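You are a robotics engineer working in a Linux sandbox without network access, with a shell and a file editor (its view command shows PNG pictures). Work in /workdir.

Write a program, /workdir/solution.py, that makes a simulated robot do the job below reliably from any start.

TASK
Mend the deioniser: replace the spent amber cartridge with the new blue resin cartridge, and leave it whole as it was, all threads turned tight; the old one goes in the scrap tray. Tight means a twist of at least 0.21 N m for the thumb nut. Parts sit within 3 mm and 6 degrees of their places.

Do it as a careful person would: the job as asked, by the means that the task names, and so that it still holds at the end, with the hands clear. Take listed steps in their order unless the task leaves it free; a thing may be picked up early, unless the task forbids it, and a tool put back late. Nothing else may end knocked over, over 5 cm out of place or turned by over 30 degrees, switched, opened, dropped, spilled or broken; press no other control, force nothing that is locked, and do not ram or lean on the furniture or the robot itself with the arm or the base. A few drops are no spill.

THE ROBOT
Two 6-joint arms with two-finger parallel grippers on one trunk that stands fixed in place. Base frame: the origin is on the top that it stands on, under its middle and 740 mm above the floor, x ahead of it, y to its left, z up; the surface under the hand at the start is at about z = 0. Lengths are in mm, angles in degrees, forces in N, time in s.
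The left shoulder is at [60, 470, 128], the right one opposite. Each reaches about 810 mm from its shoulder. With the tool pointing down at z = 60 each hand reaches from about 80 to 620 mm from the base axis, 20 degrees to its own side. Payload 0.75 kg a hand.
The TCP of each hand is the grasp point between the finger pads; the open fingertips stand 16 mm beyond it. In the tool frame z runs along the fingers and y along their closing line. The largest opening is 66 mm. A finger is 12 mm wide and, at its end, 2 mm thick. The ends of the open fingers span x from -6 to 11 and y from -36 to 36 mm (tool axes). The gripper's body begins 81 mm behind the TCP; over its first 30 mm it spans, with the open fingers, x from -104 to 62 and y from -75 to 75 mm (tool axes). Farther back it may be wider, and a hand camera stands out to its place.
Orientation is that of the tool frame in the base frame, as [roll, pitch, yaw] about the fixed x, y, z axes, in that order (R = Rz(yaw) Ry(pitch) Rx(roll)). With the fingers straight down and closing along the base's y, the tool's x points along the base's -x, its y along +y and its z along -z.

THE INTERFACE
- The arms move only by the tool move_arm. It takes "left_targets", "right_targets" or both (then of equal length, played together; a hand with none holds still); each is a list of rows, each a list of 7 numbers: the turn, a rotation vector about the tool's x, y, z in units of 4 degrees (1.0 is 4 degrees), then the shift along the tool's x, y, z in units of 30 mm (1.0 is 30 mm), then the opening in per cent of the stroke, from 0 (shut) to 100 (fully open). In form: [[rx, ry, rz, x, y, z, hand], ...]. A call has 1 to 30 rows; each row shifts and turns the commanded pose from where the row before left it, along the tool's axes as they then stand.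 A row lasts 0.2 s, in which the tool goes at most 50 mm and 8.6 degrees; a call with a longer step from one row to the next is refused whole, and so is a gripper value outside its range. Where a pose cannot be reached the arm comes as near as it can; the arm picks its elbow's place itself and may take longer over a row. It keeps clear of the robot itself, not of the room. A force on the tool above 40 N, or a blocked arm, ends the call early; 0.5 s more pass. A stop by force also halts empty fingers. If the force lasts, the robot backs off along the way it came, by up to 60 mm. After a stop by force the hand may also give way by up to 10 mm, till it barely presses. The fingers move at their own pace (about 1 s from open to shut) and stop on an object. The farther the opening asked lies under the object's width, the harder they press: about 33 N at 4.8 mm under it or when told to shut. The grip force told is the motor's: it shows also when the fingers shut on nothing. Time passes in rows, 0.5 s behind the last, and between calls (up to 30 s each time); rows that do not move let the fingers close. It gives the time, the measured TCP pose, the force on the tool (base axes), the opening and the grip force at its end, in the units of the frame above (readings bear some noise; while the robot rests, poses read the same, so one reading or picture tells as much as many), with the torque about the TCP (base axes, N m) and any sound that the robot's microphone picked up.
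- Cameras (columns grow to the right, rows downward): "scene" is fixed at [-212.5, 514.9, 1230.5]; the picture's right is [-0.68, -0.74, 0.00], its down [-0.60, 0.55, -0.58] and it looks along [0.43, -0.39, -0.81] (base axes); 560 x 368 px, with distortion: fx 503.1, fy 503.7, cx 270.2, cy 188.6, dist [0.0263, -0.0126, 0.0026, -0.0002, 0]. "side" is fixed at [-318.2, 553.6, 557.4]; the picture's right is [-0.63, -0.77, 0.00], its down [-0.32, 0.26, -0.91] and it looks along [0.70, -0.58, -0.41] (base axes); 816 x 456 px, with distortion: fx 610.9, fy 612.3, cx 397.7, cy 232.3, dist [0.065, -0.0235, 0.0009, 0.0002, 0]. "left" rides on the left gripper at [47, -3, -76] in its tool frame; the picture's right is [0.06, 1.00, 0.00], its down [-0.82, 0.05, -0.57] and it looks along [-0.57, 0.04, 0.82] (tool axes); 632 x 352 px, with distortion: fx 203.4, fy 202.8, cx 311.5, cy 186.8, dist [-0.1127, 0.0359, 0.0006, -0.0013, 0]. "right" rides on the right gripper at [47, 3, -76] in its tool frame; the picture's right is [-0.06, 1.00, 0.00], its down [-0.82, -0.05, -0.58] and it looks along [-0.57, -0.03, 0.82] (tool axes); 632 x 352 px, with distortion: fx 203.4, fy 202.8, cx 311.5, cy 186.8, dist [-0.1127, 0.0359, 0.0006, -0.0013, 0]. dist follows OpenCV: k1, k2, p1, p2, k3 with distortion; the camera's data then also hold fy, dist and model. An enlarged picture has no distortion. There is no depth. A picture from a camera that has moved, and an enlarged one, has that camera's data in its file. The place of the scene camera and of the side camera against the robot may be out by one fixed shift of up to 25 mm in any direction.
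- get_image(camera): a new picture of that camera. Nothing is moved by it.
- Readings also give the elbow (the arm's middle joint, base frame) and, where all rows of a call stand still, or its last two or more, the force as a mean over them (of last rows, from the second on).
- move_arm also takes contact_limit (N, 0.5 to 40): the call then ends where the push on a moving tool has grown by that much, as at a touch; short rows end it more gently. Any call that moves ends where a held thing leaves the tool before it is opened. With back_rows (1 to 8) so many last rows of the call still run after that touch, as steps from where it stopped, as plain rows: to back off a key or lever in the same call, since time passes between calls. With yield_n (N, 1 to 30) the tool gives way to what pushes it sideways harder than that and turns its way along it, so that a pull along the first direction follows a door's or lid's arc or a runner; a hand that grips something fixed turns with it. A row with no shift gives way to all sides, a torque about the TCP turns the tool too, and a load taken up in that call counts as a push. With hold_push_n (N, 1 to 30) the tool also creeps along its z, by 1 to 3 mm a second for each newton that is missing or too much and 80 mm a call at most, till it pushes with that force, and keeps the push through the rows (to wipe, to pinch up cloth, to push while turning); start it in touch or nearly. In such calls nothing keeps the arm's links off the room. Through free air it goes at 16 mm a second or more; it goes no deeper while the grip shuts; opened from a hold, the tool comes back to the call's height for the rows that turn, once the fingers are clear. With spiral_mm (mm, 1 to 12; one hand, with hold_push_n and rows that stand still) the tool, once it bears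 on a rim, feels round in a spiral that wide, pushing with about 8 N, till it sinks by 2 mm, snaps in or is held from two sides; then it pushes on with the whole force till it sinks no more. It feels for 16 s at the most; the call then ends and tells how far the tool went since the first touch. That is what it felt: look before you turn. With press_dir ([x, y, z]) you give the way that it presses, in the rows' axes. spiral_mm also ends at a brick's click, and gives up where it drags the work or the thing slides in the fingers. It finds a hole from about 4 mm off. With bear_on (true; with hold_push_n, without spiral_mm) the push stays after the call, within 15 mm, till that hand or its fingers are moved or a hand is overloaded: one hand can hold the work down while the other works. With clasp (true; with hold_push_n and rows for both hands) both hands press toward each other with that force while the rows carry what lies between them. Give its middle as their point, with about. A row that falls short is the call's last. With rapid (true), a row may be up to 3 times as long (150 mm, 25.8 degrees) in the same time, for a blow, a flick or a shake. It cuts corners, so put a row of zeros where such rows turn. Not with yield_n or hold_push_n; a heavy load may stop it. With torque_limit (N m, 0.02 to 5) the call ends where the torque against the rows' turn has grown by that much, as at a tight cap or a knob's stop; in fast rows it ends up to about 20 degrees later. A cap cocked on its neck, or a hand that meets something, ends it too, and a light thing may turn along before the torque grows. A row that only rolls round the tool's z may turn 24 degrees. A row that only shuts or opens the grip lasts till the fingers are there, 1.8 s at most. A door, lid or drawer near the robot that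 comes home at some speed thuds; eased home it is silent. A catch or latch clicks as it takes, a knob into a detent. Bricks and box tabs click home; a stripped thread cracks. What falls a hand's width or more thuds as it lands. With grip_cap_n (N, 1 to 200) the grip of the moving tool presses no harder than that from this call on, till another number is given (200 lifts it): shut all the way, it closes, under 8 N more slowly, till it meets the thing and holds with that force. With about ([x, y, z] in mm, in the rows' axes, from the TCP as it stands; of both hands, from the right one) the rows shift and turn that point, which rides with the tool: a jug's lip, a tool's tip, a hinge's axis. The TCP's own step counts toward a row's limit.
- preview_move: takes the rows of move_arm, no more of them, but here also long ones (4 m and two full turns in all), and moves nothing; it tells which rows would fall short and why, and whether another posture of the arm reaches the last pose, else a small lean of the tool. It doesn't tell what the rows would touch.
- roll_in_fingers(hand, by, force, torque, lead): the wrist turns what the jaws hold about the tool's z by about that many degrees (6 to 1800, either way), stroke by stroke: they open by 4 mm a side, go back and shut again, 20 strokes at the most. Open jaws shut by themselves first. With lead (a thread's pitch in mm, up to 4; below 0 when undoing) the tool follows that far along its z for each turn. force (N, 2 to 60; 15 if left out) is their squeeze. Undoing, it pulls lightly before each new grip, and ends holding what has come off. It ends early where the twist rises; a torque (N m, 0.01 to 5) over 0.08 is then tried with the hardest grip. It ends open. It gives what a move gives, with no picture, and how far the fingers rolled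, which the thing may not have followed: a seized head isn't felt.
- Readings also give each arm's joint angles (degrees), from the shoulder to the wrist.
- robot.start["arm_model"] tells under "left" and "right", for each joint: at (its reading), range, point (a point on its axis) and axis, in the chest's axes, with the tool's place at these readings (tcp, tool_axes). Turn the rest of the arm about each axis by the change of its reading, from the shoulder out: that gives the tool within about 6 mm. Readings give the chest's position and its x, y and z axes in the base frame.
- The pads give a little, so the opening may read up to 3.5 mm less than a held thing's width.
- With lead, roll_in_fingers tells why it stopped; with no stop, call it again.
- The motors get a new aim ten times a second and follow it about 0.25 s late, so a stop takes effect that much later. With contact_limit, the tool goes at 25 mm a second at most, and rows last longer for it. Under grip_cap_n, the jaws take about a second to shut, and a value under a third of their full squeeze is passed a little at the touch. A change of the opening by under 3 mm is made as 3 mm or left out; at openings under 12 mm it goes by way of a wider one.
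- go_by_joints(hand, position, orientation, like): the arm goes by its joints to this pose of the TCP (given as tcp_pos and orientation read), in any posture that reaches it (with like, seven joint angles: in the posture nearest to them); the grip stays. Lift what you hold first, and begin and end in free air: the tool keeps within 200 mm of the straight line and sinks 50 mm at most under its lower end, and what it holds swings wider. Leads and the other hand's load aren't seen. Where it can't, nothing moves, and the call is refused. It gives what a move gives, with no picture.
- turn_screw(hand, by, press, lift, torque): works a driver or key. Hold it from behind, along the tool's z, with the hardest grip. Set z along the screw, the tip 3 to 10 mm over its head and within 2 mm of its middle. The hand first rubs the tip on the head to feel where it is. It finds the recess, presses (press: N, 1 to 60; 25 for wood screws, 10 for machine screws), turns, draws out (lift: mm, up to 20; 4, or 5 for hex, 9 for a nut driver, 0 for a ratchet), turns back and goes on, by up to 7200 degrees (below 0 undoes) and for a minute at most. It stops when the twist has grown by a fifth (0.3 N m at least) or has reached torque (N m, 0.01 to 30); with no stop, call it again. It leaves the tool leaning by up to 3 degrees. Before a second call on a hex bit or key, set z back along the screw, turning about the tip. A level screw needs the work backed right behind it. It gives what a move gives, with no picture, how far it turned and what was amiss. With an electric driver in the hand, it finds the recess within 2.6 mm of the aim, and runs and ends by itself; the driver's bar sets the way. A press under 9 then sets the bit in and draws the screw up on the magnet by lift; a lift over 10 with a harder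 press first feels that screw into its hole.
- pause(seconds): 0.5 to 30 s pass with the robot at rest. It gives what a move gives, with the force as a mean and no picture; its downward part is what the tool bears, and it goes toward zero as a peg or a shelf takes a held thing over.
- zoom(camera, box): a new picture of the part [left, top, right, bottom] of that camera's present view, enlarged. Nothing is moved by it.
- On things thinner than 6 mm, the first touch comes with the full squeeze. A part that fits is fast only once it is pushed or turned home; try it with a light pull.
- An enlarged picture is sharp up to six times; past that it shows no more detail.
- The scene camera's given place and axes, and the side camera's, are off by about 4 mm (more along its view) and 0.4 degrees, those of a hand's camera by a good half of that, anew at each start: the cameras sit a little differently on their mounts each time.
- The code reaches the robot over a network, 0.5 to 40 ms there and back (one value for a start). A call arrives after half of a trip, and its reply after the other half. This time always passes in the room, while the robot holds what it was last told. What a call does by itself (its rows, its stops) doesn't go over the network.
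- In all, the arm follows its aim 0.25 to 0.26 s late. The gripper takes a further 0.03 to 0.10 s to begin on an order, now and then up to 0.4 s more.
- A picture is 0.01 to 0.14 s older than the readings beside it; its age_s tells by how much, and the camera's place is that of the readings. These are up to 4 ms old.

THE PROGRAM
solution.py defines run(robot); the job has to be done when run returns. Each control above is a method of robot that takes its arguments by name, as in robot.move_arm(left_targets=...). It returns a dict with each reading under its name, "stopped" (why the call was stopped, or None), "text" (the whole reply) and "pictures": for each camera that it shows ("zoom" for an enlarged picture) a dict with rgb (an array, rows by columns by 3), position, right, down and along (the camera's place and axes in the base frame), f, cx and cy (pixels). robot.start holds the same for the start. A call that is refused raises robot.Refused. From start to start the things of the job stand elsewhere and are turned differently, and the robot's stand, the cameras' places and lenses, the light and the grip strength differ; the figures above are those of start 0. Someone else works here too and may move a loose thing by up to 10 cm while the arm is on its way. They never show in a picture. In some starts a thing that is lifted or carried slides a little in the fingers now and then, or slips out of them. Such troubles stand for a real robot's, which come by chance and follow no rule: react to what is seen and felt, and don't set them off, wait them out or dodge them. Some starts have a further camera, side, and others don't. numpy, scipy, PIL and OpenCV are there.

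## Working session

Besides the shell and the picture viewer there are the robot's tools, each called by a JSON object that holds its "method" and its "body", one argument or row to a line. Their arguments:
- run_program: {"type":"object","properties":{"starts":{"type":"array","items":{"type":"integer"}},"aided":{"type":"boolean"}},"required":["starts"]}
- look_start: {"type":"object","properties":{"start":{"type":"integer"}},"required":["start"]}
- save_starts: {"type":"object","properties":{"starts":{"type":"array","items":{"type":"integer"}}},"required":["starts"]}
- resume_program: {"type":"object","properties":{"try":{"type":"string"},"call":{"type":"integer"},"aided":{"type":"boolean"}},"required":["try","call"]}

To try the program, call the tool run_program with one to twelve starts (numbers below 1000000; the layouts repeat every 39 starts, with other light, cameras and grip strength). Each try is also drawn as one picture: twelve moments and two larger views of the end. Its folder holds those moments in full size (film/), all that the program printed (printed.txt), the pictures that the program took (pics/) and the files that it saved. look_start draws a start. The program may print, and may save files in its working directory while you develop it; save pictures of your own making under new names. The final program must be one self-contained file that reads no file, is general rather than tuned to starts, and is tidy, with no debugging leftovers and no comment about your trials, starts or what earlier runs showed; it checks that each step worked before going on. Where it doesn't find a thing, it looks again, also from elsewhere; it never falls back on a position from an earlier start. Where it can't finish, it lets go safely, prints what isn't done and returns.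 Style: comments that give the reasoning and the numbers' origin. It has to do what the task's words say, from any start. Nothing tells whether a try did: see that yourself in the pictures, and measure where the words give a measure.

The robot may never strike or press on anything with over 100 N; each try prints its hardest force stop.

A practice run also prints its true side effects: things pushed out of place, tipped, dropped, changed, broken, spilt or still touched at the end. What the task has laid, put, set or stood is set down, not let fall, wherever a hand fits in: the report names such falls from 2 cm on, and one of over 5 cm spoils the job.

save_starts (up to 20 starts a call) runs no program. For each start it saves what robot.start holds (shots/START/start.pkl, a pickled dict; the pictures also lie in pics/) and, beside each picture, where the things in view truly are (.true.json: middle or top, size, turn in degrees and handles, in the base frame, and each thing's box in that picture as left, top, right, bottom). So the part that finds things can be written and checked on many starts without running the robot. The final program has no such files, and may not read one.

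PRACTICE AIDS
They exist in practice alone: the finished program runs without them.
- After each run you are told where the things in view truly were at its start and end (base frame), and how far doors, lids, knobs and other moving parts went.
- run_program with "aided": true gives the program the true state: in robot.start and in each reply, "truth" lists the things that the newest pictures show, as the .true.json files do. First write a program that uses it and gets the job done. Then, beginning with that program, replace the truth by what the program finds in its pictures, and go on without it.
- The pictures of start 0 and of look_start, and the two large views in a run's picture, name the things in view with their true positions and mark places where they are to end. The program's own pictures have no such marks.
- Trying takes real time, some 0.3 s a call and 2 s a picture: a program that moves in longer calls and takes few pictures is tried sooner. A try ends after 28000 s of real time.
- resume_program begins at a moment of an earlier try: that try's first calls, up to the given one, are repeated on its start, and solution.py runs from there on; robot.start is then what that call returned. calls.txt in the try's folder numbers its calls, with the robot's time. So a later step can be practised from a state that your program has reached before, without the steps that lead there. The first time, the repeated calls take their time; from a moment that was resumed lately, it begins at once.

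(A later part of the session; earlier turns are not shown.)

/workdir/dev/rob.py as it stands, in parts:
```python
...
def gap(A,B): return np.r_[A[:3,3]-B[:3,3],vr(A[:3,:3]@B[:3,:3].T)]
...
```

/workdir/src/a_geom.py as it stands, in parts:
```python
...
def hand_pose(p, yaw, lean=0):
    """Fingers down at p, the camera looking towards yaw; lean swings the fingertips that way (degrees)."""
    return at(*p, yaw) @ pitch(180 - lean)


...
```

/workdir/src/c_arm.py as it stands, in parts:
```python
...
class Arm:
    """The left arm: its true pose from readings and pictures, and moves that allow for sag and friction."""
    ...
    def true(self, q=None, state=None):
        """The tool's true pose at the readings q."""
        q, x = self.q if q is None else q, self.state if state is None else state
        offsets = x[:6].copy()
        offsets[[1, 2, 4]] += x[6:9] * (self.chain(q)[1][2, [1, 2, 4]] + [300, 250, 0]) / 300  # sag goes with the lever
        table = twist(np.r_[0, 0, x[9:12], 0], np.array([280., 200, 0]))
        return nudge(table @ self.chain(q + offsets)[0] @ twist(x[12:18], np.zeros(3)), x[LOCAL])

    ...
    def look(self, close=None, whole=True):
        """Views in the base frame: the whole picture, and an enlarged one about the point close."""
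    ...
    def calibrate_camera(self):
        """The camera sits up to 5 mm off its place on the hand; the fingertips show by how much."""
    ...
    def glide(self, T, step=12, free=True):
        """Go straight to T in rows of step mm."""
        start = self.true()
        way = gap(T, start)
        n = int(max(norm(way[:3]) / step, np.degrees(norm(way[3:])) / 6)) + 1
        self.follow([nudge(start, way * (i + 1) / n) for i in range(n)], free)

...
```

```bash
cd /workdir; cat src/b_vis.py
```

```text
# ---------------------------------------------------------------- seeing

# Brightness, red against green, yellow against blue.
OPPONENT = np.array([[.33, .33, .33], [1, -1, 0], [.5, .5, -1]])
# One finger as two convex pieces, in tool axes, y counted from its pad: (x, z, (y, y)).
FINGER = [np.array([(x, y, z) for x, z, ys in piece for y in ys], float) for piece in (
    [(8.6, 17.1, (0, 2)), (-1.2, 17.1, (0, 2)), (19, -36, (5, 26)), (19, -55, (6, 26)), (-27, -53, (6.5, 24))],
    [(19, -36, (6, 24)), (27, -42, (6, 25)), (30, -62, (6, 26)), (-27, -53, (6.5, 24)), (-30, -70, (7, 24)),
     (19, -72, (6, 24))])]
# The outline of a fingertip against the table, from its outer flank round to its inner one.
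FINGERTIP = np.array([(15, 16.3, -15), (8.6, 1.9, 17.1), (8, -.07, 17.1), (-1.15, -.14, 17.05), (-12.6, 3.06, -14.4)])


class View:
    """A picture with its camera."""

    def __init__(self, picture, grey=None):
        rgb = np.asarray(picture['rgb'], float)
        self.size = np.array(rgb.shape[1::-1])
        axes = np.c_[picture['right'], picture['down'], picture['along']]
        self.pose = frame(Rotation.from_matrix(axes).as_matrix(), picture['position'])
        self.f = np.array([picture['f'], picture.get('fy', picture['f'])])
        self.centre = np.array([picture['cx'], picture['cy']])
        self.lens = np.array(picture.get('dist', [0] * 5), float)
        if grey is None:  # most of what is bright and has no colour is table
            pixels = rgb.reshape(-1, 3)[::7]
            level = pixels.mean(1)
            plain = (np.ptp(pixels, axis=1) < .25 * level) & (level > np.percentile(level, 55))
            grey = np.median(pixels[plain] if plain.any() else pixels, 0)
        self.grey = grey
        self.image = cv2.GaussianBlur((rgb / grey @ OPPONENT.T).astype(np.float32), (0, 0), .7)
        self.free = np.ones(rgb.shape[:2], np.uint8)

    def project(self, points):
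        c = apply(inv(self.pose), points)
        x, y = (np.clip(c[..., i] / np.maximum(c[..., 2], 1e-3), -2.5, 2.5) for i in (0, 1))
        k1, k2, p1, p2, k3 = self.lens
        r = x * x + y * y
        g = 1 + r * (k1 + r * (k2 + r * k3))
        bent = np.stack([x * g + 2 * p1 * x * y + p2 * (r + 2 * x * x), y * g + p1 * (r + 2 * y * y) + 2 * p2 * x * y], -1)
        return bent * self.f + self.centre

    def hide_fingers(self, width):
        """Mask the fingers; the pose must be that in the tool frame."""
        for side, piece in itertools.product((-1, 1), FINGER):
            P = (piece + [0, width / 2, 0]) * [1, side, 1]
            P = np.concatenate([P[:, None] * t + P * (1 - t) for t in (.15, .3, .5)]).reshape(-1, 3)  # the lens bends edges
            cv2.fillConvexPoly(self.free, cv2.convexHull(np.round(self.project(P)).astype(np.int32)), 0)
        side = 2 * int(.012 * self.f[0]) + 3  # about 1 mm more at the fingertips
        self.free = cv2.erode(self.free, np.ones((side, side), np.uint8))

    def sample(self, uv):
        uv = uv.astype(np.float32)
        return cv2.remap(self.image, uv[..., 0], uv[..., 1], cv2.INTER_LINEAR, borderMode=cv2.BORDER_REPLICATE)

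    def sees(self, uv, border=3):
        inside = ((uv > border) & (uv < self.size - 1 - border)).all(-1)
        uv = np.clip(uv, 0, self.size - 1).astype(int)
        return inside & (self.free[uv[..., 1], uv[..., 0]] > 0)


def cast(parts, eye, points):
    """Range and colour of what a ray from eye towards each point meets first."""
    rays = unit(points - eye)
    nearest, colours = np.full(len(points), np.inf), np.tile(TABLE, (len(points), 1))
    for solids, T in parts:
        origin, d = apply(inv(T), eye), rays @ T[:3, :3]
        d = np.where(abs(d) < 1e-9, 1e-9, d)
        for form, centre, half, colour in solids:
            o = origin - centre
            near, far = np.sort([(-half - o) / d, (half - o) / d], 0)
            if form == 'can':
                a, b = (d[:, :2] ** 2).sum(1), d[:, :2] @ o[:2]
                square = b * b - a * (o[:2] @ o[:2] - half[0] ** 2)
                root = np.sqrt(np.maximum(square, 0))
                wall, leave = (-b - root) / a, np.where(square > 0, (-b + root) / a, -1)
            else:
                wall, leave = near[:, :2].max(1), far[:, :2].min(1)
            t = np.maximum(wall, near[:, 2])
            hit = (t < np.minimum(leave, far[:, 2])) & (t > 0) & (t < nearest)
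            nearest[hit] = t[hit]
            colours[hit] = colour * np.where(wall[hit] > near[hit, 2], .8, 1)[:, None]  # walls get less light
    return nearest, colours


def outline(solid, eye, step):
    """Points on a solid's edges and silhouette, and the edge's direction at each."""
    form, centre, half, _ = solid
    points, ways, lines = [], [], []
    if form == 'can':
        a = np.linspace(0, 2 * np.pi, int(np.clip(2 * np.pi * half[0] / step, 12, 72)), endpoint=False)
        for z in (-1, 1):
            points.append(half * np.c_[np.cos(a), np.sin(a), 0 * a + z])
            ways.append(np.c_[-np.sin(a), np.cos(a), 0 * a])
        o = eye - centre
        if norm(o[:2]) > 1.05 * half[0]:
            for a in np.arctan2(o[1], o[0]) + np.array([-1, 1]) * np.arccos(half[0] / norm(o[:2])):
                lines.append([half * [np.cos(a), np.sin(a), z] for z in (-1, 1)])
    else:
        for k, a, b in itertools.product(range(3), (-1, 1), (-1, 1)):
            lines.append([half * np.roll([end, a, b], k) for end in (-1, 1)])
    for a, b in lines:
        n = int(min(norm(b - a) / step, 60))
        points.append(a + (b - a) * (np.arange(n)[:, None] + .5) / max(n, 1))
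        ways.append(np.tile(unit(b - a), (n, 1)))
    return np.concatenate(points) + centre, np.concatenate(ways)


def part_edges(view, parts, others):
    """The edges of parts that the view should show: points, ways along and across, and the step in colour."""
    eye = view.pose[:3, 3]
    P, along = [], []
    for solids, T in parts:
        local = apply(inv(T), eye)
        for solid in solids:
            points, ways = outline(solid, local, 5 * norm(local - solid[1]) / view.f[0])  # every 5 px
            P.append(apply(T, points))
            along.append(ways @ T[:3, :3].T)
    P, along = np.concatenate(P), np.concatenate(along)
    keep = view.sees(view.project(P)) & ((P - eye) @ view.pose[:3, 2] > 15)
    P, along = P[keep], along[keep]
    reach, across = norm(P - eye, axis=1), unit(np.cross(along, P - eye))
    wide = 2.5 * reach[:, None] / view.f[0]  # an edge with another within 2.5 px is too blurred to use
    ranges, colours = cast(parts + others, eye, np.concatenate([P + o * across for o in (-wide, -.2, .2, wide)]))
    ranges, colours = ranges.reshape(4, -1), colours.reshape(4, -1, 3) @ OPPONENT.T
    before, step, behind = np.diff(colours, axis=0)
    size = norm(step, axis=1)
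    keep = (ranges[1:3].max(0) > reach - 1) & (size > .09) & (norm(before, axis=1) + norm(behind, axis=1) < size / 2)
    return P[keep], along[keep], across[keep], step[keep]


def finger_edges(view, motion):
    """The same for the two fingertips, which are dark against the table."""
    P, along, inner = [], [], []
    for side in (-1, 1):
        corners = (FINGERTIP + [0, view.width / 2, 0]) * [1, side, 1]
        for a, b, t in ((1, 0, np.linspace(.05, .9, 20)), (2, 3, np.linspace(.2, .8, 6)), (3, 4, np.linspace(.05, .95, 20))):
            P.append(corners[a] + np.outer(t, corners[b] - corners[a]))
            along.append(np.tile(unit(corners[b] - corners[a]), (len(t), 1)))
            inner.append(np.tile([2, side * (view.width / 2 + 4), 2], (len(t), 1)))
    P, inner = apply(motion, np.concatenate(P)), apply(motion, np.concatenate(inner))
    along = np.concatenate(along) @ motion[:3, :3].T
    across = unit(np.cross(along, P - view.pose[:3, 3]))
    across *= np.sign(((P - inner) * across).sum(1))[:, None]
    keep = view.sees(view.project(P))
    return P[keep], along[keep], across[keep], np.tile([.6, 0, 0], (keep.sum(), 1))


def match(view, P, along, across, step, reach):
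    """Search up to reach px across each edge for its step in colour: normals, offsets and weights."""
    uv = view.project(P)
    tangent = unit(view.project(P + .1 * along) - uv)
    normal = tangent[:, ::-1] * [1, -1]
    normal *= np.sign(((view.project(P + .1 * across) - uv) * normal).sum(1))[:, None]
    offsets = np.arange(-reach - 2, reach + 3.)
    line = uv[:, None] + offsets[:, None] * normal[:, None]
    colours = sum(view.sample(line + k * tangent[:, None]) for k in (-1.5, 0, 1.5)) / 3
    slope = np.einsum('ijk,ik->ij', colours[:, 2:] - colours[:, :-2], unit(step)) / 2 * view.sees(line[:, 1:-1], 1)
    size, middle = norm(step, axis=1), slope[:, 1:-1]
    peaks = (middle >= slope[:, :-2]) & (middle > slope[:, 2:])
    merit = np.minimum(middle / (.02 + .1 * size[:, None]), 1.3) * peaks * np.exp(-.7 * (offsets[2:-2] / reach) ** 2)
    best = merit.argmax(1)
    a, b, c = (slope[np.arange(len(P)), best + k] for k in range(3))
    found = (merit.max(1) > 0) & (b > .008 + .035 * size)  # well above the grain
    offset = offsets[best + 2] + .5 * (a - c) / np.minimum(a - 2 * b + c, -1e-6)
    return normal, np.where(found, offset, 0), found * np.clip(b / .07, 0, 1)


class Fit:
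    """The small motion about centre that lays edges(view, motion) on the pictures.

    prior is that motion's covariance beforehand, cov afterwards; score is the share of the edge points
    that the pictures bear out. The search narrows from pass to pass and drops what does not agree.
    """

    def __init__(self, views, edges, centre, prior, reaches):
        self.step, self.cov, self.score, self.count = np.zeros(6), prior, 0, 0
        self.motion, stiffness = np.eye(4), inv(prior)
        for reach in reaches:
            rows = []
            for view in views:
                P, *rest = edges(view, self.motion)
                if len(P):
                    normal, offset, weight = match(view, P, *rest, reach)
                    G = np.stack([((view.project(P + .05 * e) - view.project(P)) * normal).sum(1) / .05 for e in np.eye(3)], 1)
                    rows.append(np.c_[G, np.cross(P - apply(self.motion, centre), G), offset, weight])
            if not rows:
                self.score = self.count = 0
                return
            rows = np.concatenate(rows)
            J, offset, weight, d = rows[:, :6], rows[:, 6], rows[:, 7], np.zeros(6)
            for scale in np.geomspace(reach, max(.8, reach / 4), 5):
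                w = weight / (1 + ((offset - J @ d) / scale) ** 2) ** 2 / (2 + scale) ** 2
                H = J.T @ (J * w[:, None]) + stiffness
                d = solve(H, J.T @ (w * offset) - stiffness @ self.step)
            self.step = np.r_[self.step[:3] + d[:3], rotvec(rotation(d[3:]) @ rotation(self.step[3:]))]
            agree = (weight > 0) & (abs(offset - J @ d) < 1.2)
            self.motion, self.cov, self.score, self.count = twist(self.step, centre), inv(H), agree.mean(), agree.sum()


def fit_parts(views, parts, others, centre, prior, reaches):
    return Fit(views, lambda view, motion: part_edges(view, [(solids, motion @ T) for solids, T in parts], others),
               centre, prior, reaches)


def spread(shift, degrees, T=np.eye(4)):
    """Covariance of a small motion, from standard deviations along and about the axes of T."""
    B = np.kron(np.eye(2), T[:3, :3]) * np.r_[shift, np.radians(degrees)]
    return B @ B.T
```

```bash
cd /workdir; cat src/c_arm.py
```

```text
# ---------------------------------------------------------------- the arm

JOINTS = [0, 1, 3, 4, 5, 6]  # the third of the seven readings is no joint
TIP = 18.4  # the fingertips touch down this far beyond the TCP
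# What the filter estimates, with its spread at the start: the offsets of the six joints, the sag of
# three, the table's height and slope, the tool's offset, a rest that is good only near one pose, and
# x, y and yaw of the deioniser and of one loose part.
UNKNOWN = np.r_[np.radians([.5, .6, .6, 2.5, 2.5, 2.5, .3, .3, .3]), 1.5, np.radians([.2, .2]),
                .5, .5, 1, np.radians([.3] * 3), .4, .4, .4, np.radians([.12] * 3), 1, 1, .01, 1, 1, .01]
LOCAL, DEVICE, LOOSE = slice(18, 24), slice(24, 27), slice(27, 30)
# A joint stops short of its aim by its friction; this much the stopping place varies from move to move.
SCATTER = np.radians([.09, .15, .17, .1, .13, .11])


class Arm:
    """The left arm: its true pose from readings and pictures, and moves that allow for sag and friction."""

    def __init__(self, robot):
        self.robot = robot
        model, chest = robot.start['arm_model']['left'], np.array(robot.start['chest position'])
        self.axes = unit(np.array(model['axis'], float)[JOINTS])
        self.points = np.array(model['point'])[JOINTS] + chest
        self.zero, self.limits = np.radians(model['at'])[JOINTS], np.radians(model['range'])[JOINTS]
        self.tool = frame(Rotation.from_matrix(np.transpose(model['tool_axes'])).as_matrix(), model['tcp'] + chest)
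        self.shoulder = self.points[1]
        self.state, self.cov, self.anchors = np.zeros(len(UNKNOWN)), np.diag(UNKNOWN ** 2), {}
        self.mount, self.grey, self.opening = np.eye(4), None, 66
        # Per joint: how its sag differs from the usual one, and its friction as a multiple of the usual one.
        self.habit = np.tile([0., 1], (6, 1))
        self.habit_cov = np.tile(np.diag([np.radians(.3), .25]) ** 2, (6, 1, 1))
        self.read = None
        self.take(robot.start)
        self.command = self.read

    # -- where it is

    def take(self, reply):
        read = frame(Rotation.from_euler('xyz', reply['left_orientation'], degrees=True).as_matrix(), reply['left_tcp_pos'])
        if self.read is not None:  # what was learnt about one pose fades with the way from it
            moved = gap(read, self.read)
            keep = np.exp(-norm(moved[:3]) / 150 - norm(moved[3:]) / 1.5)
            self.state[LOCAL] *= keep
            self.cov[LOCAL] *= keep
            self.cov[:, LOCAL] *= keep
            self.cov[LOCAL, LOCAL] += np.diag(UNKNOWN[LOCAL] ** 2) * (1 - keep ** 2)
            self.habit_cov[:, 0, 0] += np.radians(norm(moved[:3]) / 800 + norm(moved[3:]) / 12) ** 2 + 1e-7
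        self.read, self.reply = read, reply
        self.q = self.solve(read, np.radians(reply['left_joint angles'])[JOINTS], lambda q: self.chain(q)[0])
        self.width, self.torque = reply['left_grip_width'], reply['left_wrist_torque'][2]
        self.push = reply.get('left_mean force', reply['left_wrist_force'])[2]

    def chain(self, q):
        """Tool pose and Jacobian as the robot reckons them."""
        G, axes, points = np.eye(4), [], []
        for axis, point, angle in zip(self.axes, self.points, q - self.zero):
            axes.append(G[:3, :3] @ axis)
            points.append(apply(G, point))
            R = rotation(axis * angle)
            G = G @ frame(R, point - R @ point)
        T = G @ self.tool
        return T, np.c_[np.cross(axes, T[:3, 3] - np.array(points)), axes].T

    def true(self, q=None, state=None):
        """The tool's true pose at the readings q."""
        q, x = self.q if q is None else q, self.state if state is None else state
        offsets = x[:6].copy()
        offsets[[1, 2, 4]] += x[6:9] * (self.chain(q)[1][2, [1, 2, 4]] + [300, 250, 0]) / 300  # sag goes with the lever
        table = twist(np.r_[0, 0, x[9:12], 0], np.array([280., 200, 0]))
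        return nudge(table @ self.chain(q + offsets)[0] @ twist(x[12:18], np.zeros(3)), x[LOCAL])

    def solve(self, T, q, pose):
        for _ in range(30):
            step = solve(self.chain(q)[1], gap(T, pose(q)))
            q = q + step * min(1, .3 / (abs(step).max() + 1e-9))
            if abs(step).max() < 5e-5:
                return q
        raise Trouble('a place is out of reach')

    def aim(self, T, near=None):
        """The readings at which the tool truly is at T."""
        return self.solve(T, self.q if near is None else near, self.true)

    def bearing(self, p):
        return np.degrees(np.arctan2(p[1] - self.shoulder[1], p[0] - self.shoulder[0]))

    def radius(self, p):
        return norm(np.asarray(p)[..., :2] - self.shoulder[:2], axis=-1)

    def reaches(self, T):
        """The wrist lies 201 mm behind the TCP; the arm is 606 mm long up to it and needs some bend."""
        wrist = apply(T, [0, 0, -201])
        return norm(wrist - self.shoulder) < 598 and self.radius(wrist) > 125

    # -- calibration by pictures

    def anchor(self, slot, T, shift, degrees):
        """Start the estimate of a thing afresh at T."""
        self.anchors[slot.start] = T
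        self.state[slot] = self.cov[slot] = self.cov[:, slot] = 0
        self.loosen(slot, shift, degrees)

    def loosen(self, slot, shift, degrees):
        self.cov[slot, slot] += np.diag([shift, shift, np.radians(degrees)]) ** 2

    def place_of(self, slot, state=None):
        x, y, yaw = (self.state if state is None else state)[slot]
        return nudge(self.anchors[slot.start], np.array([x, y, 0, 0, 0, yaw]))

    def picture(self, around=None):
        """A view of the hand camera, enlarged about a point in tool axes if one is given."""
        if around is None:
            view = self.whole = View(self.robot.get_image(camera='left')['pictures']['left'])
            self.grey = view.grey
        else:
            half = np.array([115, 65])
            self.whole.pose = self.whole.local
            corner = np.clip(self.whole.project(np.array(around, float)) - half, 0, self.whole.size - 2 * half)
            reply = self.robot.zoom(camera='left', box=[int(v) for v in np.r_[corner, corner + 2 * half]])
            view = View(reply['pictures']['zoom'], self.grey)
        view.pose = view.local = self.mount @ inv(self.read) @ view.pose
        view.q, view.width = self.q, self.width
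        return view

    def look(self, close=None, whole=True):
        """Views in the base frame: the whole picture, and an enlarged one about the point close."""
        views = [self.picture()] if whole else []
        if close is not None:
            views.append(self.picture(apply(inv(self.true()), close)))
        for view in views:
            view.pose = view.local
            view.hide_fingers(self.width)
        return self.placed(views)

    def placed(self, views):
        for view in views:
            view.pose = self.true(view.q) @ view.local
        return views

    def calibrate_camera(self):
        """The camera sits up to 5 mm off its place on the hand; the fingertips show by how much."""
        views = []
        for opening in (30, 66):
            self.grip(opening)
            views += [self.picture(), self.picture([0, 0, 0])]
        for view in views:
            view.pose = view.local
        fit = Fit(views, finger_edges, views[0].local[:3, 3], spread([2.5] * 3, [.3] * 3), (20, 14, 8, 5, 3, 3))
        if fit.score > .5:
            self.mount = inv(fit.motion) @ self.mount
        return fit.score > .5

    def sight(self, views, slot, parts, others=(), reaches=(8, 5, 3, 3)):
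        """Fit a thing, given as parts in its own frame, to views taken at one pose."""
        q, thing = views[0].q, self.place_of(slot)
        tool = self.true(q)

        def apparent(state):
            motion = tool @ inv(self.true(q, state)) @ self.place_of(slot, state) @ inv(thing)
            return gap(motion @ tool, tool)
        H = np.transpose([apparent(self.state + 1e-3 * step) / (1e-3 * step.max()) for step in np.diag(UNKNOWN)])
        prior = H @ self.cov @ H.T
        fit = fit_parts(self.placed(views), [(solids, thing @ T) for solids, T in parts], list(others), tool[:3, 3], prior, reaches)
        fit.prior, fit.gain = prior, self.cov @ H.T @ inv(prior)
        return fit

    def learn(self, fit):
        """A Kalman step: share a fit out between the thing's place and the arm's errors."""
        self.state = self.state + fit.gain @ fit.step
        cov = self.cov - fit.gain @ (fit.prior - fit.cov) @ fit.gain.T
        self.cov = (cov + cov.T) / 2

    # -- moving

    def usual(self, q):
        """Each joint's usual sag and friction, as lags behind its aim; the shoulder's grow with the reach."""
        r = self.radius(self.chain(q)[0][:3, 3])
        return np.radians([[0, .9 - .0037 * r, 0, .15, 0, 0], [.3, max(.3, .0016 * r), .42, .18, .15, .3]]).T

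    def sag(self, q):
        return self.usual(q)[:, 0] + self.habit[:, 0]

    def friction(self, q):
        return self.usual(q)[:, 1] * self.habit[:, 1]

    def play(self, poses, openings=None, **options):
        """Command poses, one a row. The robot takes shifts to 0.1 mm, so the same rounding is kept here."""
        rows, trail = [], [self.command]
        for T, opening in zip(poses, openings or [self.opening] * len(poses)):
            step = inv(trail[-1]) @ T
            turn, shift = np.round(np.degrees(rotvec(step[:3, :3])), 2), np.round(step[:3, 3], 1)
            rows.append([*turn / 4, *shift / 30, opening / .66])
            trail.append(trail[-1] @ frame(rotation(np.radians(turn)), shift))
        self.take(self.robot.move_arm(left_targets=np.clip(rows, -100, 100).tolist(), **options))
        self.command, self.opening, stopped = trail[-1], opening, self.reply['stopped']
        if stopped:  # the command then lies on the rows' line, as far along as the tool got
            way = [nudge(a, gap(b, a) * t) for a, b in zip(trail, trail[1:]) for t in np.linspace(0, 1, 25)]
            self.command = min(way, key=lambda T: norm(gap(T, self.read) * [1, 1, 1, 100, 100, 100]))
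            self.habit_cov[:, 0, 0] += np.radians(.5) ** 2
        return stopped

    def send(self, aims, free=True, ways=None):
        """Command joint aims. After a move through free air, learn from the joints that moved in ways."""
        poses = []
        for T in [self.chain(aim)[0] for aim in aims]:
            last = poses[-1] if poses else self.command
            step = gap(T, last)
            n = int(max(norm(step[:3]) / 48, np.degrees(norm(step[3:])) / 8.4)) + 1  # a row's limits
            poses += [nudge(last, step * (i + 1) / n) for i in range(n)]
        for i in range(0, len(poses), 30):
            stopped = self.play(poses[i:i + 30])
            if stopped:
                raise Trouble(stopped)
        if free and ways is not None:
            usual = self.usual(self.q)
            for j in np.flatnonzero(ways):
                h, P = np.array([1, ways[j] * usual[j, 1]]), self.habit_cov[j]
                gain = P @ h / (h @ P @ h + SCATTER[j] ** 2)
                self.habit[j] += gain * (aims[-1][j] - self.q[j] - usual[j, 0] - h @ self.habit[j])
                self.habit_cov[j] = P - np.outer(gain, h @ P)

    def follow(self, path, free=True):
        """Go along true poses; each joint is aimed ahead by its sag and, the way it moves, its friction."""
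        joints = [self.q]
        for T in path:
            joints.append(self.aim(T, joints[-1]))
        joints = np.array(joints)
        if (joints[1:] < self.limits[:, 0]).any() or (joints[1:] > self.limits[:, 1]).any():
            raise Trouble('a place is out of reach')
        ways = np.sign(np.diff(joints, axis=0)) * (np.ptp(joints, axis=0) > np.radians(.15))
        aims = [q + self.sag(q) + way * self.friction(q) for q, way in zip(joints[1:], ways)]
        steady = (joints[-1] - joints[max(0, len(joints) - 5)]) * ways[-1] > np.radians(.6)
        self.send(aims, free, ways[-1] * steady)

    def glide(self, T, step=12, free=True):
        """Go straight to T in rows of step mm."""
        start = self.true()
        way = gap(T, start)
        n = int(max(norm(way[:3]) / step, np.degrees(norm(way[3:])) / 6)) + 1
        self.follow([nudge(start, way * (i + 1) / n) for i in range(n)], free)

    def settle(self, T, point, tolerance, yaw_degrees=3., tries=14):
        """Bring a point of the tool within tolerance of where T has it; needs 8 mm of room to the sides.

        A stuck joint cannot creep, it jumps by 0.3 degrees or so. So those joints that can best mend the
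        error back off upwards and come again, while the others are left stuck where they are.
        """
        scale = 1 / np.r_[tolerance, tolerance, 2, np.radians([.9, .9, yaw_degrees])]
        for _ in range(tries):
            now, J = self.true(), self.chain(self.q)[1]
            error = scale * np.r_[apply(T, point) - apply(now, point), gap(T, now)[3:]]
            if max(norm(error[:2]), abs(error[2]), norm(error[3:5]), abs(error[5])) < 1:
                return True
            A = scale[:, None] * np.r_[J[:3] + np.cross(J[3:].T, now[:3, :3] @ point).T, J[3:]]

            def plan(chosen):
                step = np.linalg.lstsq(A * chosen, error, rcond=None)[0] * chosen
                return ((error - A @ step) ** 2).sum() + .6 * ((A * SCATTER * chosen) ** 2).sum(), step, chosen
            _, step, chosen = min((plan(np.array(c)) for c in itertools.product((0, 1), repeat=6) if any(c)), key=lambda p: p[0])
            aim, friction = self.q + step + self.sag(self.q), self.friction(self.q) * chosen
            back = np.minimum(step, 0) * 0 + (np.radians(.6) + 2 * friction) * chosen
            self.send([aim - back, aim - back, aim + (friction - back) / 2, aim + friction], ways=chosen)
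        return False

    def sink(self, depth, force=7):
        """Go down by depth or till something bears the tool with about that force; tells how far it went.

        Only the shoulder turns. It is about as high as the work, so the way is vertical, and the other
        joints stay stuck and add no error. Its spring gives 0.35 degrees per N m.
        """
        q, start = self.q, self.true()[2, 3]
        lever, friction = -self.chain(q)[1][2, 1], self.friction(q)[1]
        aim, gone = q + self.sag(q), 0
        aim[1] += friction + min(depth, 4) / lever
        while True:
            self.send([aim, aim])
            gone = start - self.true()[2, 3]
            behind = aim[1] - self.q[1] - self.sag(q)[1] - friction
            if gone > depth - .7 or self.push > force + 3 or behind > friction / 2 + np.radians(.35e-3 * force * lever):
                return gone
            aim[1] += np.clip(depth - gone, 1.5, 2.5) / lever

    def relax(self):
        """Aim each joint where it stands, so that the tool neither presses nor springs when it lets go."""
        self.send([self.q + self.sag(self.q)])

    def grip(self, opening, force=None):
        options = {} if force is None else {'grip_cap_n': force}
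        self.play([self.command] * 3, [opening] * 3, **options)
        self.habit_cov[1:3, 0, 0] += np.radians(.15) ** 2  # the load may change
```

```bash
cd /workdir; cat dev/rob.py; echo ------; cat solution.py; cat grid.py; cat dev/t5.py
```

```text
from vis import *
import pickle,os,time
np.set_printoptions(precision=2,suppress=True,linewidth=200)
DOWN=np.diag([-1.,1,-1])
def down(p,yaw,tilt=0): return frame(rv([0,0,np.radians(yaw)])@DOWN@rv([0,np.radians(tilt),0]),p)
def gap(A,B): return np.r_[A[:3,3]-B[:3,3],vr(A[:3,:3]@B[:3,:3].T)]
def nudge(T,t): return frame(rv(t[3:])@T[:3,:3],T[:3,3]+t[:3])
def skew(v): return np.cross(np.eye(3),v)
K6=np.array([1,1,1,57.3,57.3,57.3])
JOINTS=[0,1,3,4,5,6]
class Arm:
    def __init__(s,robot):
        s.robot=robot; s.m=robot.start['arm_model']['left']; s.chest=np.array(robot.start['chest position'])
        s.take(robot.start); s.cmd=s.read.copy(); s.open=100; s.mount=np.eye(4); s.grey=None
        d=np.radians
        s.sig=np.r_[d([.5,.6,.6,2.5,2.5,2.5]),d([.3,.3,.3]),1.5,d([.2,.2]),.5,.5,1,d([.3,.3,.3]),.4,.4,.4,d([.12,.12,.12]),40,40,d(10)]
        s.x=np.zeros(len(s.sig)); s.P=np.diag(s.sig**2); s.D0=None
    def take(s,r):
        s.r=r; T=frame(Rot.from_euler('xyz',r['left_orientation'],degrees=True).as_matrix(),r['left_tcp_pos'])
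        if hasattr(s,'x'):
            g=gap(T,s.read); k=np.exp(-np.linalg.norm(g[:3])/150-np.linalg.norm(g[3:])/1.5); i=slice(18,24)
            s.x[i]*=k; s.P[i]*=k; s.P[:,i]*=k; s.P[i,i]+=np.diag(s.sig[i]**2)*(1-k*k)
        s.read=T; s.q=np.radians(r['left_joint angles'])[JOINTS]; s.width=r['left_grip_width']; s.force=np.array(r.get('left_mean force',r['left_wrist_force'])); s.torque=np.array(r['left_wrist_torque'])
        return r
    def fk(s,q):
        m=s.m; G=np.eye(4); ax=[];pt=[]
        for j,a in zip(JOINTS,q):
            u=unit(np.array(m['axis'][j])); p=m['point'][j]+s.chest
            ax.append(G[:3,:3]@u); pt.append(apply(G,p)); R=rv(u*(a-np.radians(m['at'][j]))); G=G@frame(R,p-R@p)
        T=G@frame(Rot.from_matrix(np.array(m['tool_axes']).T).as_matrix(),m['tcp']+s.chest); ax=np.array(ax); pt=np.array(pt)
        return T,np.c_[np.cross(ax,T[:3,3]-pt),ax].T,pt
    def ik(s,T,q=None):
        q=s.q.copy() if q is None else q.copy()
        for _ in range(40):
            F,J,_=s.fk(q); e=gap(T,F); d=np.linalg.solve(J,e); q+=d*min(1,.3/(abs(d).max()+1e-9))
            if abs(d).max()<1e-5: break
        return q
    def true(s,read=None,q=None,x=None):
        read=s.read if read is None else read; q=s.q if q is None else q; x=s.x if x is None else x
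        F,J,_=s.fk(q); dq=x[:6].copy(); dq[[1,2,4]]+=x[6:9]*(J[2,[1,2,4]]-[-300,-250,0])/300
        T=twist(np.r_[0,0,x[9:12],0],np.array([280.,200,0]))@s.fk(q+dq)[0]@inv(F)@read@twist(x[12:18],np.zeros(3))
        return nudge(T,x[18:24])
    def device(s,x=None):
        x=s.x if x is None else x
        return nudge(s.D0,np.r_[x[24:26],0,0,0,x[26]])
    def aim(s,T):
        A=T.copy(); q=None
        for _ in range(3): q=s.ik(A,q); A=A@inv(s.true(A,q))@T
        return A
    def play(s,poses,**k):
        rows=[]; c=s.cmd
        for T in poses:
            D=inv(c)@T; rows.append([*np.degrees(vr(D[:3,:3]))/4,*D[:3,3]/30,s.open]); c=T
        r=s.take(s.robot.move_arm(left_targets=np.array(rows).tolist(),**k)); s.cmd=s.read.copy() if r['stopped'] else c.copy()
        return r
    def line(s,A,step=35,turn=7,**k):
        g=gap(A,s.cmd); n=int(max(1,np.ceil(max(np.linalg.norm(g[:3])/step,np.degrees(np.linalg.norm(g[3:]))/turn))))
        P=[nudge(s.cmd,g*i/n) for i in range(1,n+1)]
        for i in range(0,n,30):
            r=s.play(P[i:i+30],**k)
            if r['stopped']: break
        return r
    def go(s,T,**k): return s.line(s.aim(T),**k)
    def settle(s,T,tol=.5,tries=5,verbose=True):
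        A=s.aim(T); J=s.fk(s.ik(A))[1]
        way=np.sign(np.linalg.solve(J,[0,0,-1,0,0,0])); way[[0,3,5]]=1
        back=J@(way*np.radians([-.9,-1.3,-1.2,-.8,-.9,-1.2])); lead=getattr(s,'lead',np.zeros(6))
        for i in range(tries):
            C=nudge(A,lead)
            if i==0: s.line(nudge(C,back)); s.play([C,C])
            else: s.play([nudge(C,back)]*2+[C,C])
            e=gap(A,s.read); lead=lead+e*(1 if i==0 else .7)
            if verbose: print('  settle',e*K6)
            if np.linalg.norm(e[:2])<tol and abs(e[2])<2*tol: break
        s.lead=lead
    def grip(s,mm,**k):
        s.open=float(np.clip(mm/.66,0,100)); s.play([s.cmd],**k); return s.play([s.cmd]*2)
    def view(s,box=None):
        p=s.robot.get_image(camera='left')['pictures']['left'] if box is None else s.robot.zoom(camera='left',box=[int(b) for b in box])['pictures']['zoom']
        v=View(p,None if box is None else s.grey); s.grey=v.grey; v.local=s.mount@inv(s.read)@v.pose; v.width=s.width; v.pose=v.local; return v
    def calibrate(s):
        vs=[]
        for w in(30,66): s.grip(w); vs+=[s.view()]*(w==30)+[s.view([200,120,430,248])]
        r=align(vs,finger_edges,np.array([47,-3,-75.]),np.array([2.5,2.5,2.5,.3,.3,.3]),(20,14,8,5,3,3)); s.mount=inv(r['M'])@s.mount; print('mount',r['x']*K6,r['score'])
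    def look(s,boxes=(None,)):
        vs=[s.view(b) for b in boxes]
        for v in vs: v.hide_fingers(np.eye(4),s.width); v.pose=s.true()@v.local
        return vs
    def fix(s,vs,parts,others=(),reaches=(8,5,3,3),tag=''):
        T=s.true(); c=T[:3,3]; D=s.device()
        def seen(x): M=T@inv(s.true(x=x))@s.device(x)@inv(D); return np.r_[apply(M,c)-c,vr(M[:3,:3])]
        H=np.array([seen(s.x+e*1e-3*s.sig)/(1e-3*sg) for e,sg in zip(np.eye(len(s.x)),s.sig)]).T
        C=H@s.P@H.T; r=fit(vs,[(a,D@b) for a,b in parts],others,c,C,reaches)
        print('fix',tag,r['x']*K6,'sc %.2f %d'%(r['score'],r['n']),np.sqrt(np.diag(r['cov']))*K6)
        if r['score']>.4:
            K=s.P@H.T@inv(C); s.x=s.x+K@r['x']; s.P=s.P-K@(C-r['cov'])@K.T
            for v in vs: v.pose=s.true()@v.local
        s.nfix=getattr(s,'nfix',0)+1; cv2.imwrite('fix%02d.jpg'%s.nfix,np.hstack([a[:700] for a in draw(r)]))
        return r
    def save(s,name):
        pickle.dump({k:v for k,v in s.__dict__.items() if k!='robot'},open(name,'wb'))
    @staticmethod
    def load(robot,name):
        a=Arm.__new__(Arm); a.__dict__=pickle.load(open(name,'rb')); a.robot=robot; return a
    def show(s,tag=''):
        r=s.r; T=s.true(); print(tag,'t',r['t'],'dev',apply(inv(s.device()),T[:3,3]),'tilt',T[:2,2]*57.3,'q7 %.1f'%np.degrees(s.q[5]),'F',s.force,'M',s.torque,'w',s.width,r['left_gripper_force'],r['stopped'],[l for l in r['text'].split('\n') if not l.startswith(('left_','right_','chest','t:','left joints'))])
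def truth(robot,names=('thumb nut',)):
    r=robot.get_image(camera='scene'); return [(t['name'][:9],t['centre'],t['yaw'],t['tilt']) for t in r['truth'] if t['name'] in names]
def peek(robot,P,rad=60,cams=('scene','side')):
    for cam in cams:
        v=View(robot.get_image(camera=cam)['pictures'][cam]); c=v.project(np.array(P)); k=rad*v.f[0]/np.linalg.norm(P-v.pose[:3,3])
        try: robot.zoom(camera=cam,box=[int(max(0,c[0]-k)),int(max(0,c[1]-k*.6)),int(min(v.w,c[0]+k)),int(min(v.h,c[1]+k*.6))])
        except robot.Refused: pass
def roll(a,deg,dz=0,step=24,**k):
    n=int(np.ceil(abs(deg)/step)); c=a.cmd
    return a.play([c@at(0,0,dz*(i+1)/n,deg*(i+1)/n) for i in range(n)],**k)
def tr(robot,*names):
    r=robot.get_image(camera='scene'); print('   TRUTH',*['%s %s y%d t%d|'%(t['name'][:7],np.array(t.get('centre',t.get('top'))).astype(int),t['yaw'],t['tilt']) for t in r['truth'] if any(n in t['name'] for n in names)])
def up(a,dz,**k): return a.line(nudge(a.cmd,np.array([0,0,dz,0,0,0.])),**k)
def locate(a,vs,solids,T,others=(),sig=(4,4,.5,.3,.3,.01),reaches=(12,8,5,3,3),tag='',axes=np.eye(3)):
    r=fit(vs,[(solids,T)],others,T[:3,3],np.array(sig,float),reaches,axes); print('locate',tag,r['x']*K6,'sc %.2f %d'%(r['score'],r['n']),np.sqrt(np.diag(r['cov']))*K6)
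    a.nfix=getattr(a,'nfix',0)+1; cv2.imwrite('fix%02d.jpg'%a.nfix,np.hstack([i[:700] for i in draw(r)]))
    return r['M']@T
def lead(a,T,**k): return a.line(nudge(a.aim(T),a.lead),**k)
def hop(a,T,z=215):
    t=a.true(); t[2,3]=max(z,t[2,3]); a.go(t); t=T.copy(); t[2,3]=max(z,t[2,3]); a.go(t); a.go(T)
def unscrew(a,n=9):
    for i in range(n):
        roll(a,140-0 if 0 else (140+np.degrees(a.q[5])*0) *0+1e-3) if 0 else None
        a.grip(0,grip_cap_n=20); p0=a.read[:3,3].copy()
        roll(a,-140,-.49); p1=a.read[:3,3].copy(); roll(a,-140,-.49); p2=a.read[:3,3].copy()
        if i==n-1: break
        a.grip(44); roll(a,280)
        c=(p0*.35+p2*.35+p1*.43)/1.13; e=c-a.read[:3,3]; print('e',e); e[2]=0
        a.line(nudge(a.cmd,np.r_[e*.6,0,0,0]))
------
import sys; sys.path.insert(0,'/workdir/dev')
from rob import *
import re
def run(robot):
    a=Arm(robot); t0=time.time(); n=0
    def pre(poses):
        rows=[]; c=a.cmd
        for T in poses:
            D=inv(c)@T; rows.append([*np.degrees(vr(D[:3,:3]))/4,*D[:3,3]/30,70]); c=T
        return robot.preview_move(left_targets=np.array(rows).tolist())
    S=np.array([60,470])
    def scan(tag,p):
        az=np.degrees(np.arctan2(*(np.array(p[:2])-S)[::-1])); out=[]
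        for sg in(-1,1):
            r=pre([down(p,az+sg*k*12.5) for k in range(15)]); out.append(r['text'][26:150])
        print(tag,p,'\n   -',out[0],'\n   +',out[1]); return r
    for r in(147,175,200): k=scan('r%d'%r,[60+r*.1,470-r*.995,143])
    print([x for x in k.keys()])
    for r in(200,230): scan('r%d'%r,[60+r*.7,470-r*.71,18])
    for p in([121,25,143],[132,59,143],[150,60,18]): scan('mast',p)
    for z in(18,70,143,175,215,300):
        r=pre([down([60+k*.6,470-k*.8,z],-53) for k in range(420,600,6)]); print(z,r['text'][26:60])
    print(time.time()-t0, robot.start['arm_model']['left'])
import sys,cv2,numpy as np
# grid.py out ncols cellw files...
out=sys.argv[1]; n=int(sys.argv[2]); w=int(sys.argv[3]); fs=sys.argv[4:]
ims=[]
for f in fs:
    im=cv2.imread(f); im=cv2.resize(im,(w,int(im.shape[0]*w/im.shape[1])),interpolation=cv2.INTER_AREA if w<im.shape[1] else cv2.INTER_CUBIC)
    cv2.putText(im,'/'.join(f.split('/')[-3::2])[-34:],(3,14),0,0.45,(0,0,255),1); ims.append(im)
h=max(i.shape[0] for i in ims)
ims=[np.vstack([i,np.zeros((h-i.shape[0],w,3),np.uint8)]) for i in ims]
while len(ims)%n: ims.append(np.zeros_like(ims[0]))
cv2.imwrite(out,np.vstack([np.hstack(ims[i:i+n]) for i in range(0,len(ims),n)]))
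import json,glob,numpy as np,pickle
np.set_printoptions(precision=0,suppress=True,linewidth=200)
S=np.array([60,470]); out={}
for i in range(39):
    T={}
    for f in glob.glob('/workdir/shots/%d/**/*.true.json'%i,recursive=True):
        j=json.load(open(f)); j=j if isinstance(j,list) else j.get('things',j)
        for t in j: T.setdefault(t['name'],t)
    out[i]=T
    c=lambda n:np.array(T[n].get('centre',T[n].get('top')))[:2]
    try:
        d=c('deioniser base'); dy=T['deioniser base']['yaw']; u=np.array([np.cos(np.radians(dy)),np.sin(np.radians(dy))]); b=c('blue resin cartridge')
        tn='spent tray' if 'spent tray' in T else 'scrap tray'; t=c(tn); ty=np.radians(T[tn]['yaw']); R=np.array([[np.cos(ty),-np.sin(ty)],[np.sin(ty),np.cos(ty)]])
        near=t+R@np.clip(R.T@(S-t),[-14,-39],[14,39]); 
        s='%2d dev %s %4d rods r %s mast %3d blue %s r%3d dev %s tray %s r %3d near %3d'%(i,d,dy,np.array([np.linalg.norm(d+k*100*u-S) for k in(-1,1)]),min(np.linalg.norm(d+k*100*u) for k in(-1,1)),b,np.linalg.norm(b-S),np.array([(b-d)@u,(b-d)@[-u[1],u[0]]]),t,np.linalg.norm(t-S),np.linalg.norm(near-S))
        if 'leaflet' in T:
            l=c('leaflet'); ly=np.radians(T['leaflet']['yaw']+90); n=np.array([np.cos(ly),np.sin(ly)]); w=np.array([-n[1],n[0]])
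            s+=' board %s %d blue-foot %d (side %d) rod-foot %d tray-foot %d (%d)'%(l,T['leaflet']['yaw'],(l-b)@n-96,(b-l)@w,min((l-d-k*100*u)@n for k in(-1,1))-96,(l-t)@n-96,(t-l)@w)
        print(s)
    except KeyError as e: print(i,'missing',e)
pickle.dump(out,open('/workdir/dev/truths.pkl','wb'))
```

View /workdir/start0/pics/000_scene.png

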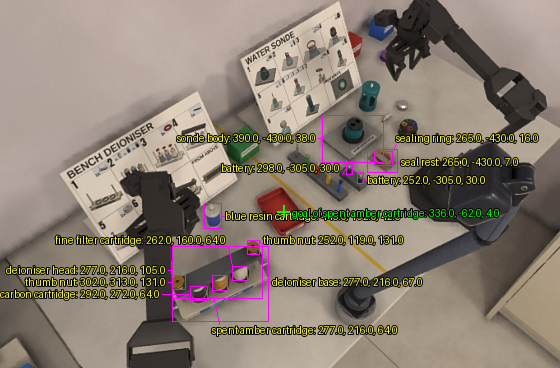

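View /workdir/start0/pics/000_left.png

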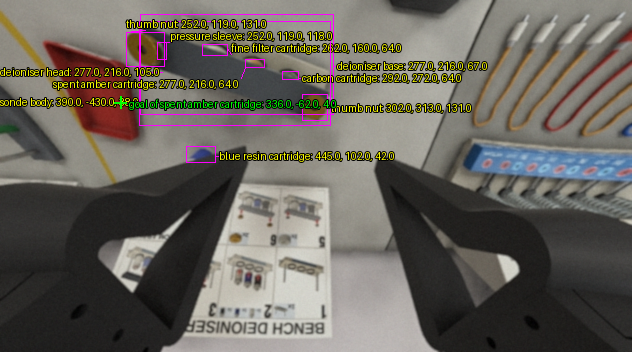

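```bash
cd /workdir; cat > build.py <<'EOF'
import sys,glob
text='\n\n'.join(open(f).read().rstrip('\n')+'\n' for f in sorted(glob.glob('/workdir/src/*.py')))
open('/workdir/dev/sol.py','w').write(text)
for h in sys.argv[1:]: text+='\n\n'+open('/workdir/dev/'+h+'.py').read()
open('/workdir/solution.py','w').write(text)
print(len(text.split('\n')),'lines')
EOF
sed -i 's/np.minimum(step, 0) \* 0 + (np.radians(.6)/(np.radians(.6)/' src/c_arm.py
cat > dev/h_survey.py <<'EOF'
import pickle
np.set_printoptions(precision=1,suppress=True,linewidth=200)
class Tap:
    def __init__(s,robot): s.robot=robot; s.log=[]; s.start=robot.start; s.Refused=robot.Refused
    def __getattr__(s,n):
        def f(**k):
            r=getattr(s.robot,n)(**k); s.log.append((n,k,r)); return r
        return f
def run(robot):
    t=Tap(robot); a=Arm(t)
    ok=a.calibrate_camera()
    for lean in(-20,0,20):
        T=hand_pose([250,230,330],0,lean); a.glide(T,40); a.look()
    for c in('scene','side'):
        if c in robot.start['pictures']: t.get_image(camera=c)
    print(ok,a.mount[:3,3],gap(T,a.true())*[1,1,1,57,57,57])
    pickle.dump((robot.start,t.log),open('log.pkl','wb'))
EOF
python build.py h_survey
```

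```text
679 lines
```

{"method": "run_program", "body": {
  "starts": [0,1],
  "aided": true
}}

```text
start 0: the program ran to its end; ended at 7 s after 14 calls; force stops 0; side effects: none; picture: runs/021_start0/film.png
truly, at the start (base frame, mm): deioniser base middle [277.0, 216.0, 67.0], turned -105.0 degrees; carbon cartridge middle [292.0, 272.0, 64.0], turned -105.0 degrees; blue resin cartridge middle [445.0, 102.0, 42.0], turned -34.0 degrees; fine filter cartridge middle [262.0, 160.0, 64.0], turned -105.0 degrees; deioniser head middle [277.0, 216.0, 105.0], turned -105.0 degrees; pressure sleeve middle [302.0, 313.0, 118.0], turned -105.0 degrees; pressure sleeve middle [252.0, 119.0, 118.0], turned -105.0 degrees; thumb nut middle [302.0, 313.0, 131.0], turned -105.0 degrees; thumb nut middle [252.0, 119.0, 131.0], turned -105.0 degrees; spent amber cartridge middle [277.0, 216.0, 64.0], turned -105.0 degrees; spent tray top [336.0, -62.0, 4.0], turned -101.0 degrees; sealing ring middle [265.0, -430.0, 16.0], turned -90.0 degrees; sonde body middle [390.0, -430.0, 38.0], turned -90.0 degrees; seal rest middle [265.0, -430.0, 7.0], turned -90.0 degrees; battery middle [298.0, -305.0, 30.0], turned -90.0 degrees; battery middle [252.0, -305.0, 30.0], turned -90.0 degrees
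truly, at the end (base frame, mm): deioniser base middle [277.0, 216.0, 67.0], turned -105.0 degrees; carbon cartridge middle [292.0, 272.0, 64.0], turned -105.0 degrees; blue resin cartridge middle [445.0, 102.0, 42.0], turned -34.0 degrees; fine filter cartridge middle [262.0, 160.0, 64.0], turned -105.0 degrees; deioniser head middle [277.0, 216.0, 105.0], turned -105.0 degrees; pressure sleeve middle [302.0, 313.0, 118.0], turned -105.0 degrees; pressure sleeve middle [252.0, 119.0, 118.0], turned -105.0 degrees; thumb nut middle [302.0, 313.0, 131.0], turned -105.0 degrees; thumb nut middle [252.0, 119.0, 131.0], turned -105.0 degrees; spent amber cartridge middle [277.0, 216.0, 64.0], turned -105.0 degrees; spent tray top [336.0, -62.0, 4.0], turned -101.0 degrees; sealing ring middle [265.0, -430.0, 16.0], turned -90.0 degrees; sonde body middle [390.0, -430.0, 38.0], turned -90.0 degrees; seal rest middle [265.0, -430.0, 7.0], turned -90.0 degrees; battery middle [298.0, -305.0, 30.0], turned -90.0 degrees; battery middle [252.0, -305.0, 30.0], turned -90.0 degrees
True [ 4.2 -0.7  0.9] [ 0.6 -0.8 -0.2  0.1  0.  -0.1]

start 1: the program ran to its end; ended at 8 s after 14 calls; force stops 0; side effects: none; picture: runs/021_start1/film.png
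truly, at the start (base frame, mm): deioniser base middle [280.0, 141.0, 67.0], turned -47.0 degrees; carbon cartridge middle [240.0, 183.0, 64.0], turned -47.0 degrees; blue resin cartridge middle [217.0, 317.0, 42.0], turned 41.0 degrees; fine filter cartridge middle [320.0, 99.0, 64.0], turned -47.0 degrees; deioniser head middle [280.0, 141.0, 105.0], turned -47.0 degrees; pressure sleeve middle [212.0, 214.0, 118.0], turned -47.0 degrees; pressure sleeve middle [349.0, 69.0, 118.0], turned -47.0 degrees; thumb nut middle [212.0, 214.0, 131.0], turned -47.0 degrees; thumb nut middle [349.0, 69.0, 131.0], turned -47.0 degrees; spent amber cartridge middle [280.0, 141.0, 64.0], turned -47.0 degrees; spent tray top [215.0, -99.0, 4.0], turned -101.0 degrees; sonde body middle [340.0, -480.0, 38.0], turned -90.0 degrees; battery middle [248.0, -355.0, 30.0], turned -90.0 degrees; sealing ring middle [215.0, -480.0, 16.0], turned -90.0 degrees; battery middle [202.0, -355.0, 30.0], turned -90.0 degrees; seal rest middle [215.0, -480.0, 7.0], turned -90.0 degrees
truly, at the end (base frame, mm): deioniser base middle [280.0, 141.0, 67.0], turned -47.0 degrees; carbon cartridge middle [240.0, 183.0, 64.0], turned -47.0 degrees; blue resin cartridge middle [217.0, 317.0, 42.0], turned 41.0 degrees; fine filter cartridge middle [320.0, 99.0, 64.0], turned -47.0 degrees; deioniser head middle [280.0, 141.0, 105.0], turned -47.0 degrees; pressure sleeve middle [212.0, 214.0, 118.0], turned -47.0 degrees; pressure sleeve middle [349.0, 69.0, 118.0], turned -47.0 degrees; thumb nut middle [212.0, 214.0, 131.0], turned -47.0 degrees; thumb nut middle [349.0, 69.0, 131.0], turned -47.0 degrees; spent amber cartridge middle [280.0, 141.0, 64.0], turned -47.0 degrees; spent tray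 top [215.0, -99.0, 4.0], turned -101.0 degrees; sonde body middle [340.0, -480.0, 38.0], turned -90.0 degrees; battery middle [248.0, -355.0, 30.0], turned -90.0 degrees; sealing ring middle [215.0, -480.0, 16.0], turned -90.0 degrees; battery middle [202.0, -355.0, 30.0], turned -90.0 degrees; seal rest middle [215.0, -480.0, 7.0], turned -90.0 degrees
True [-0.1 -0.3 -1.5] [ 2.5  1.5 -0.1  0.  -0.5 -0.3]
```

```bash
cd /workdir; ls runs/021_start0 runs/021_start0/pics; python grid.py v/g.png 3 632 $(ls runs/021_start0/pics/*left.png | tail -3) $(ls runs/021_start1/pics/*left.png | tail -3)
```

```text
runs/021_start0:
calls.txt
film
film.png
log.pkl
pics
printed.txt
solution.py

runs/021_start0/pics:
000_left.json
000_left.png
000_right.json
000_right.png
000_scene.json
000_scene.png
000_side.json
000_side.png
002_left.json
002_left.png
003_zoom.json
003_zoom.png
005_left.json
005_left.png
006_zoom.json
006_zoom.png
008_left.json
008_left.png
011_left.json
011_left.png
013_left.json
013_left.png
014_scene.json
014_scene.png
015_side.json
015_side.png
```

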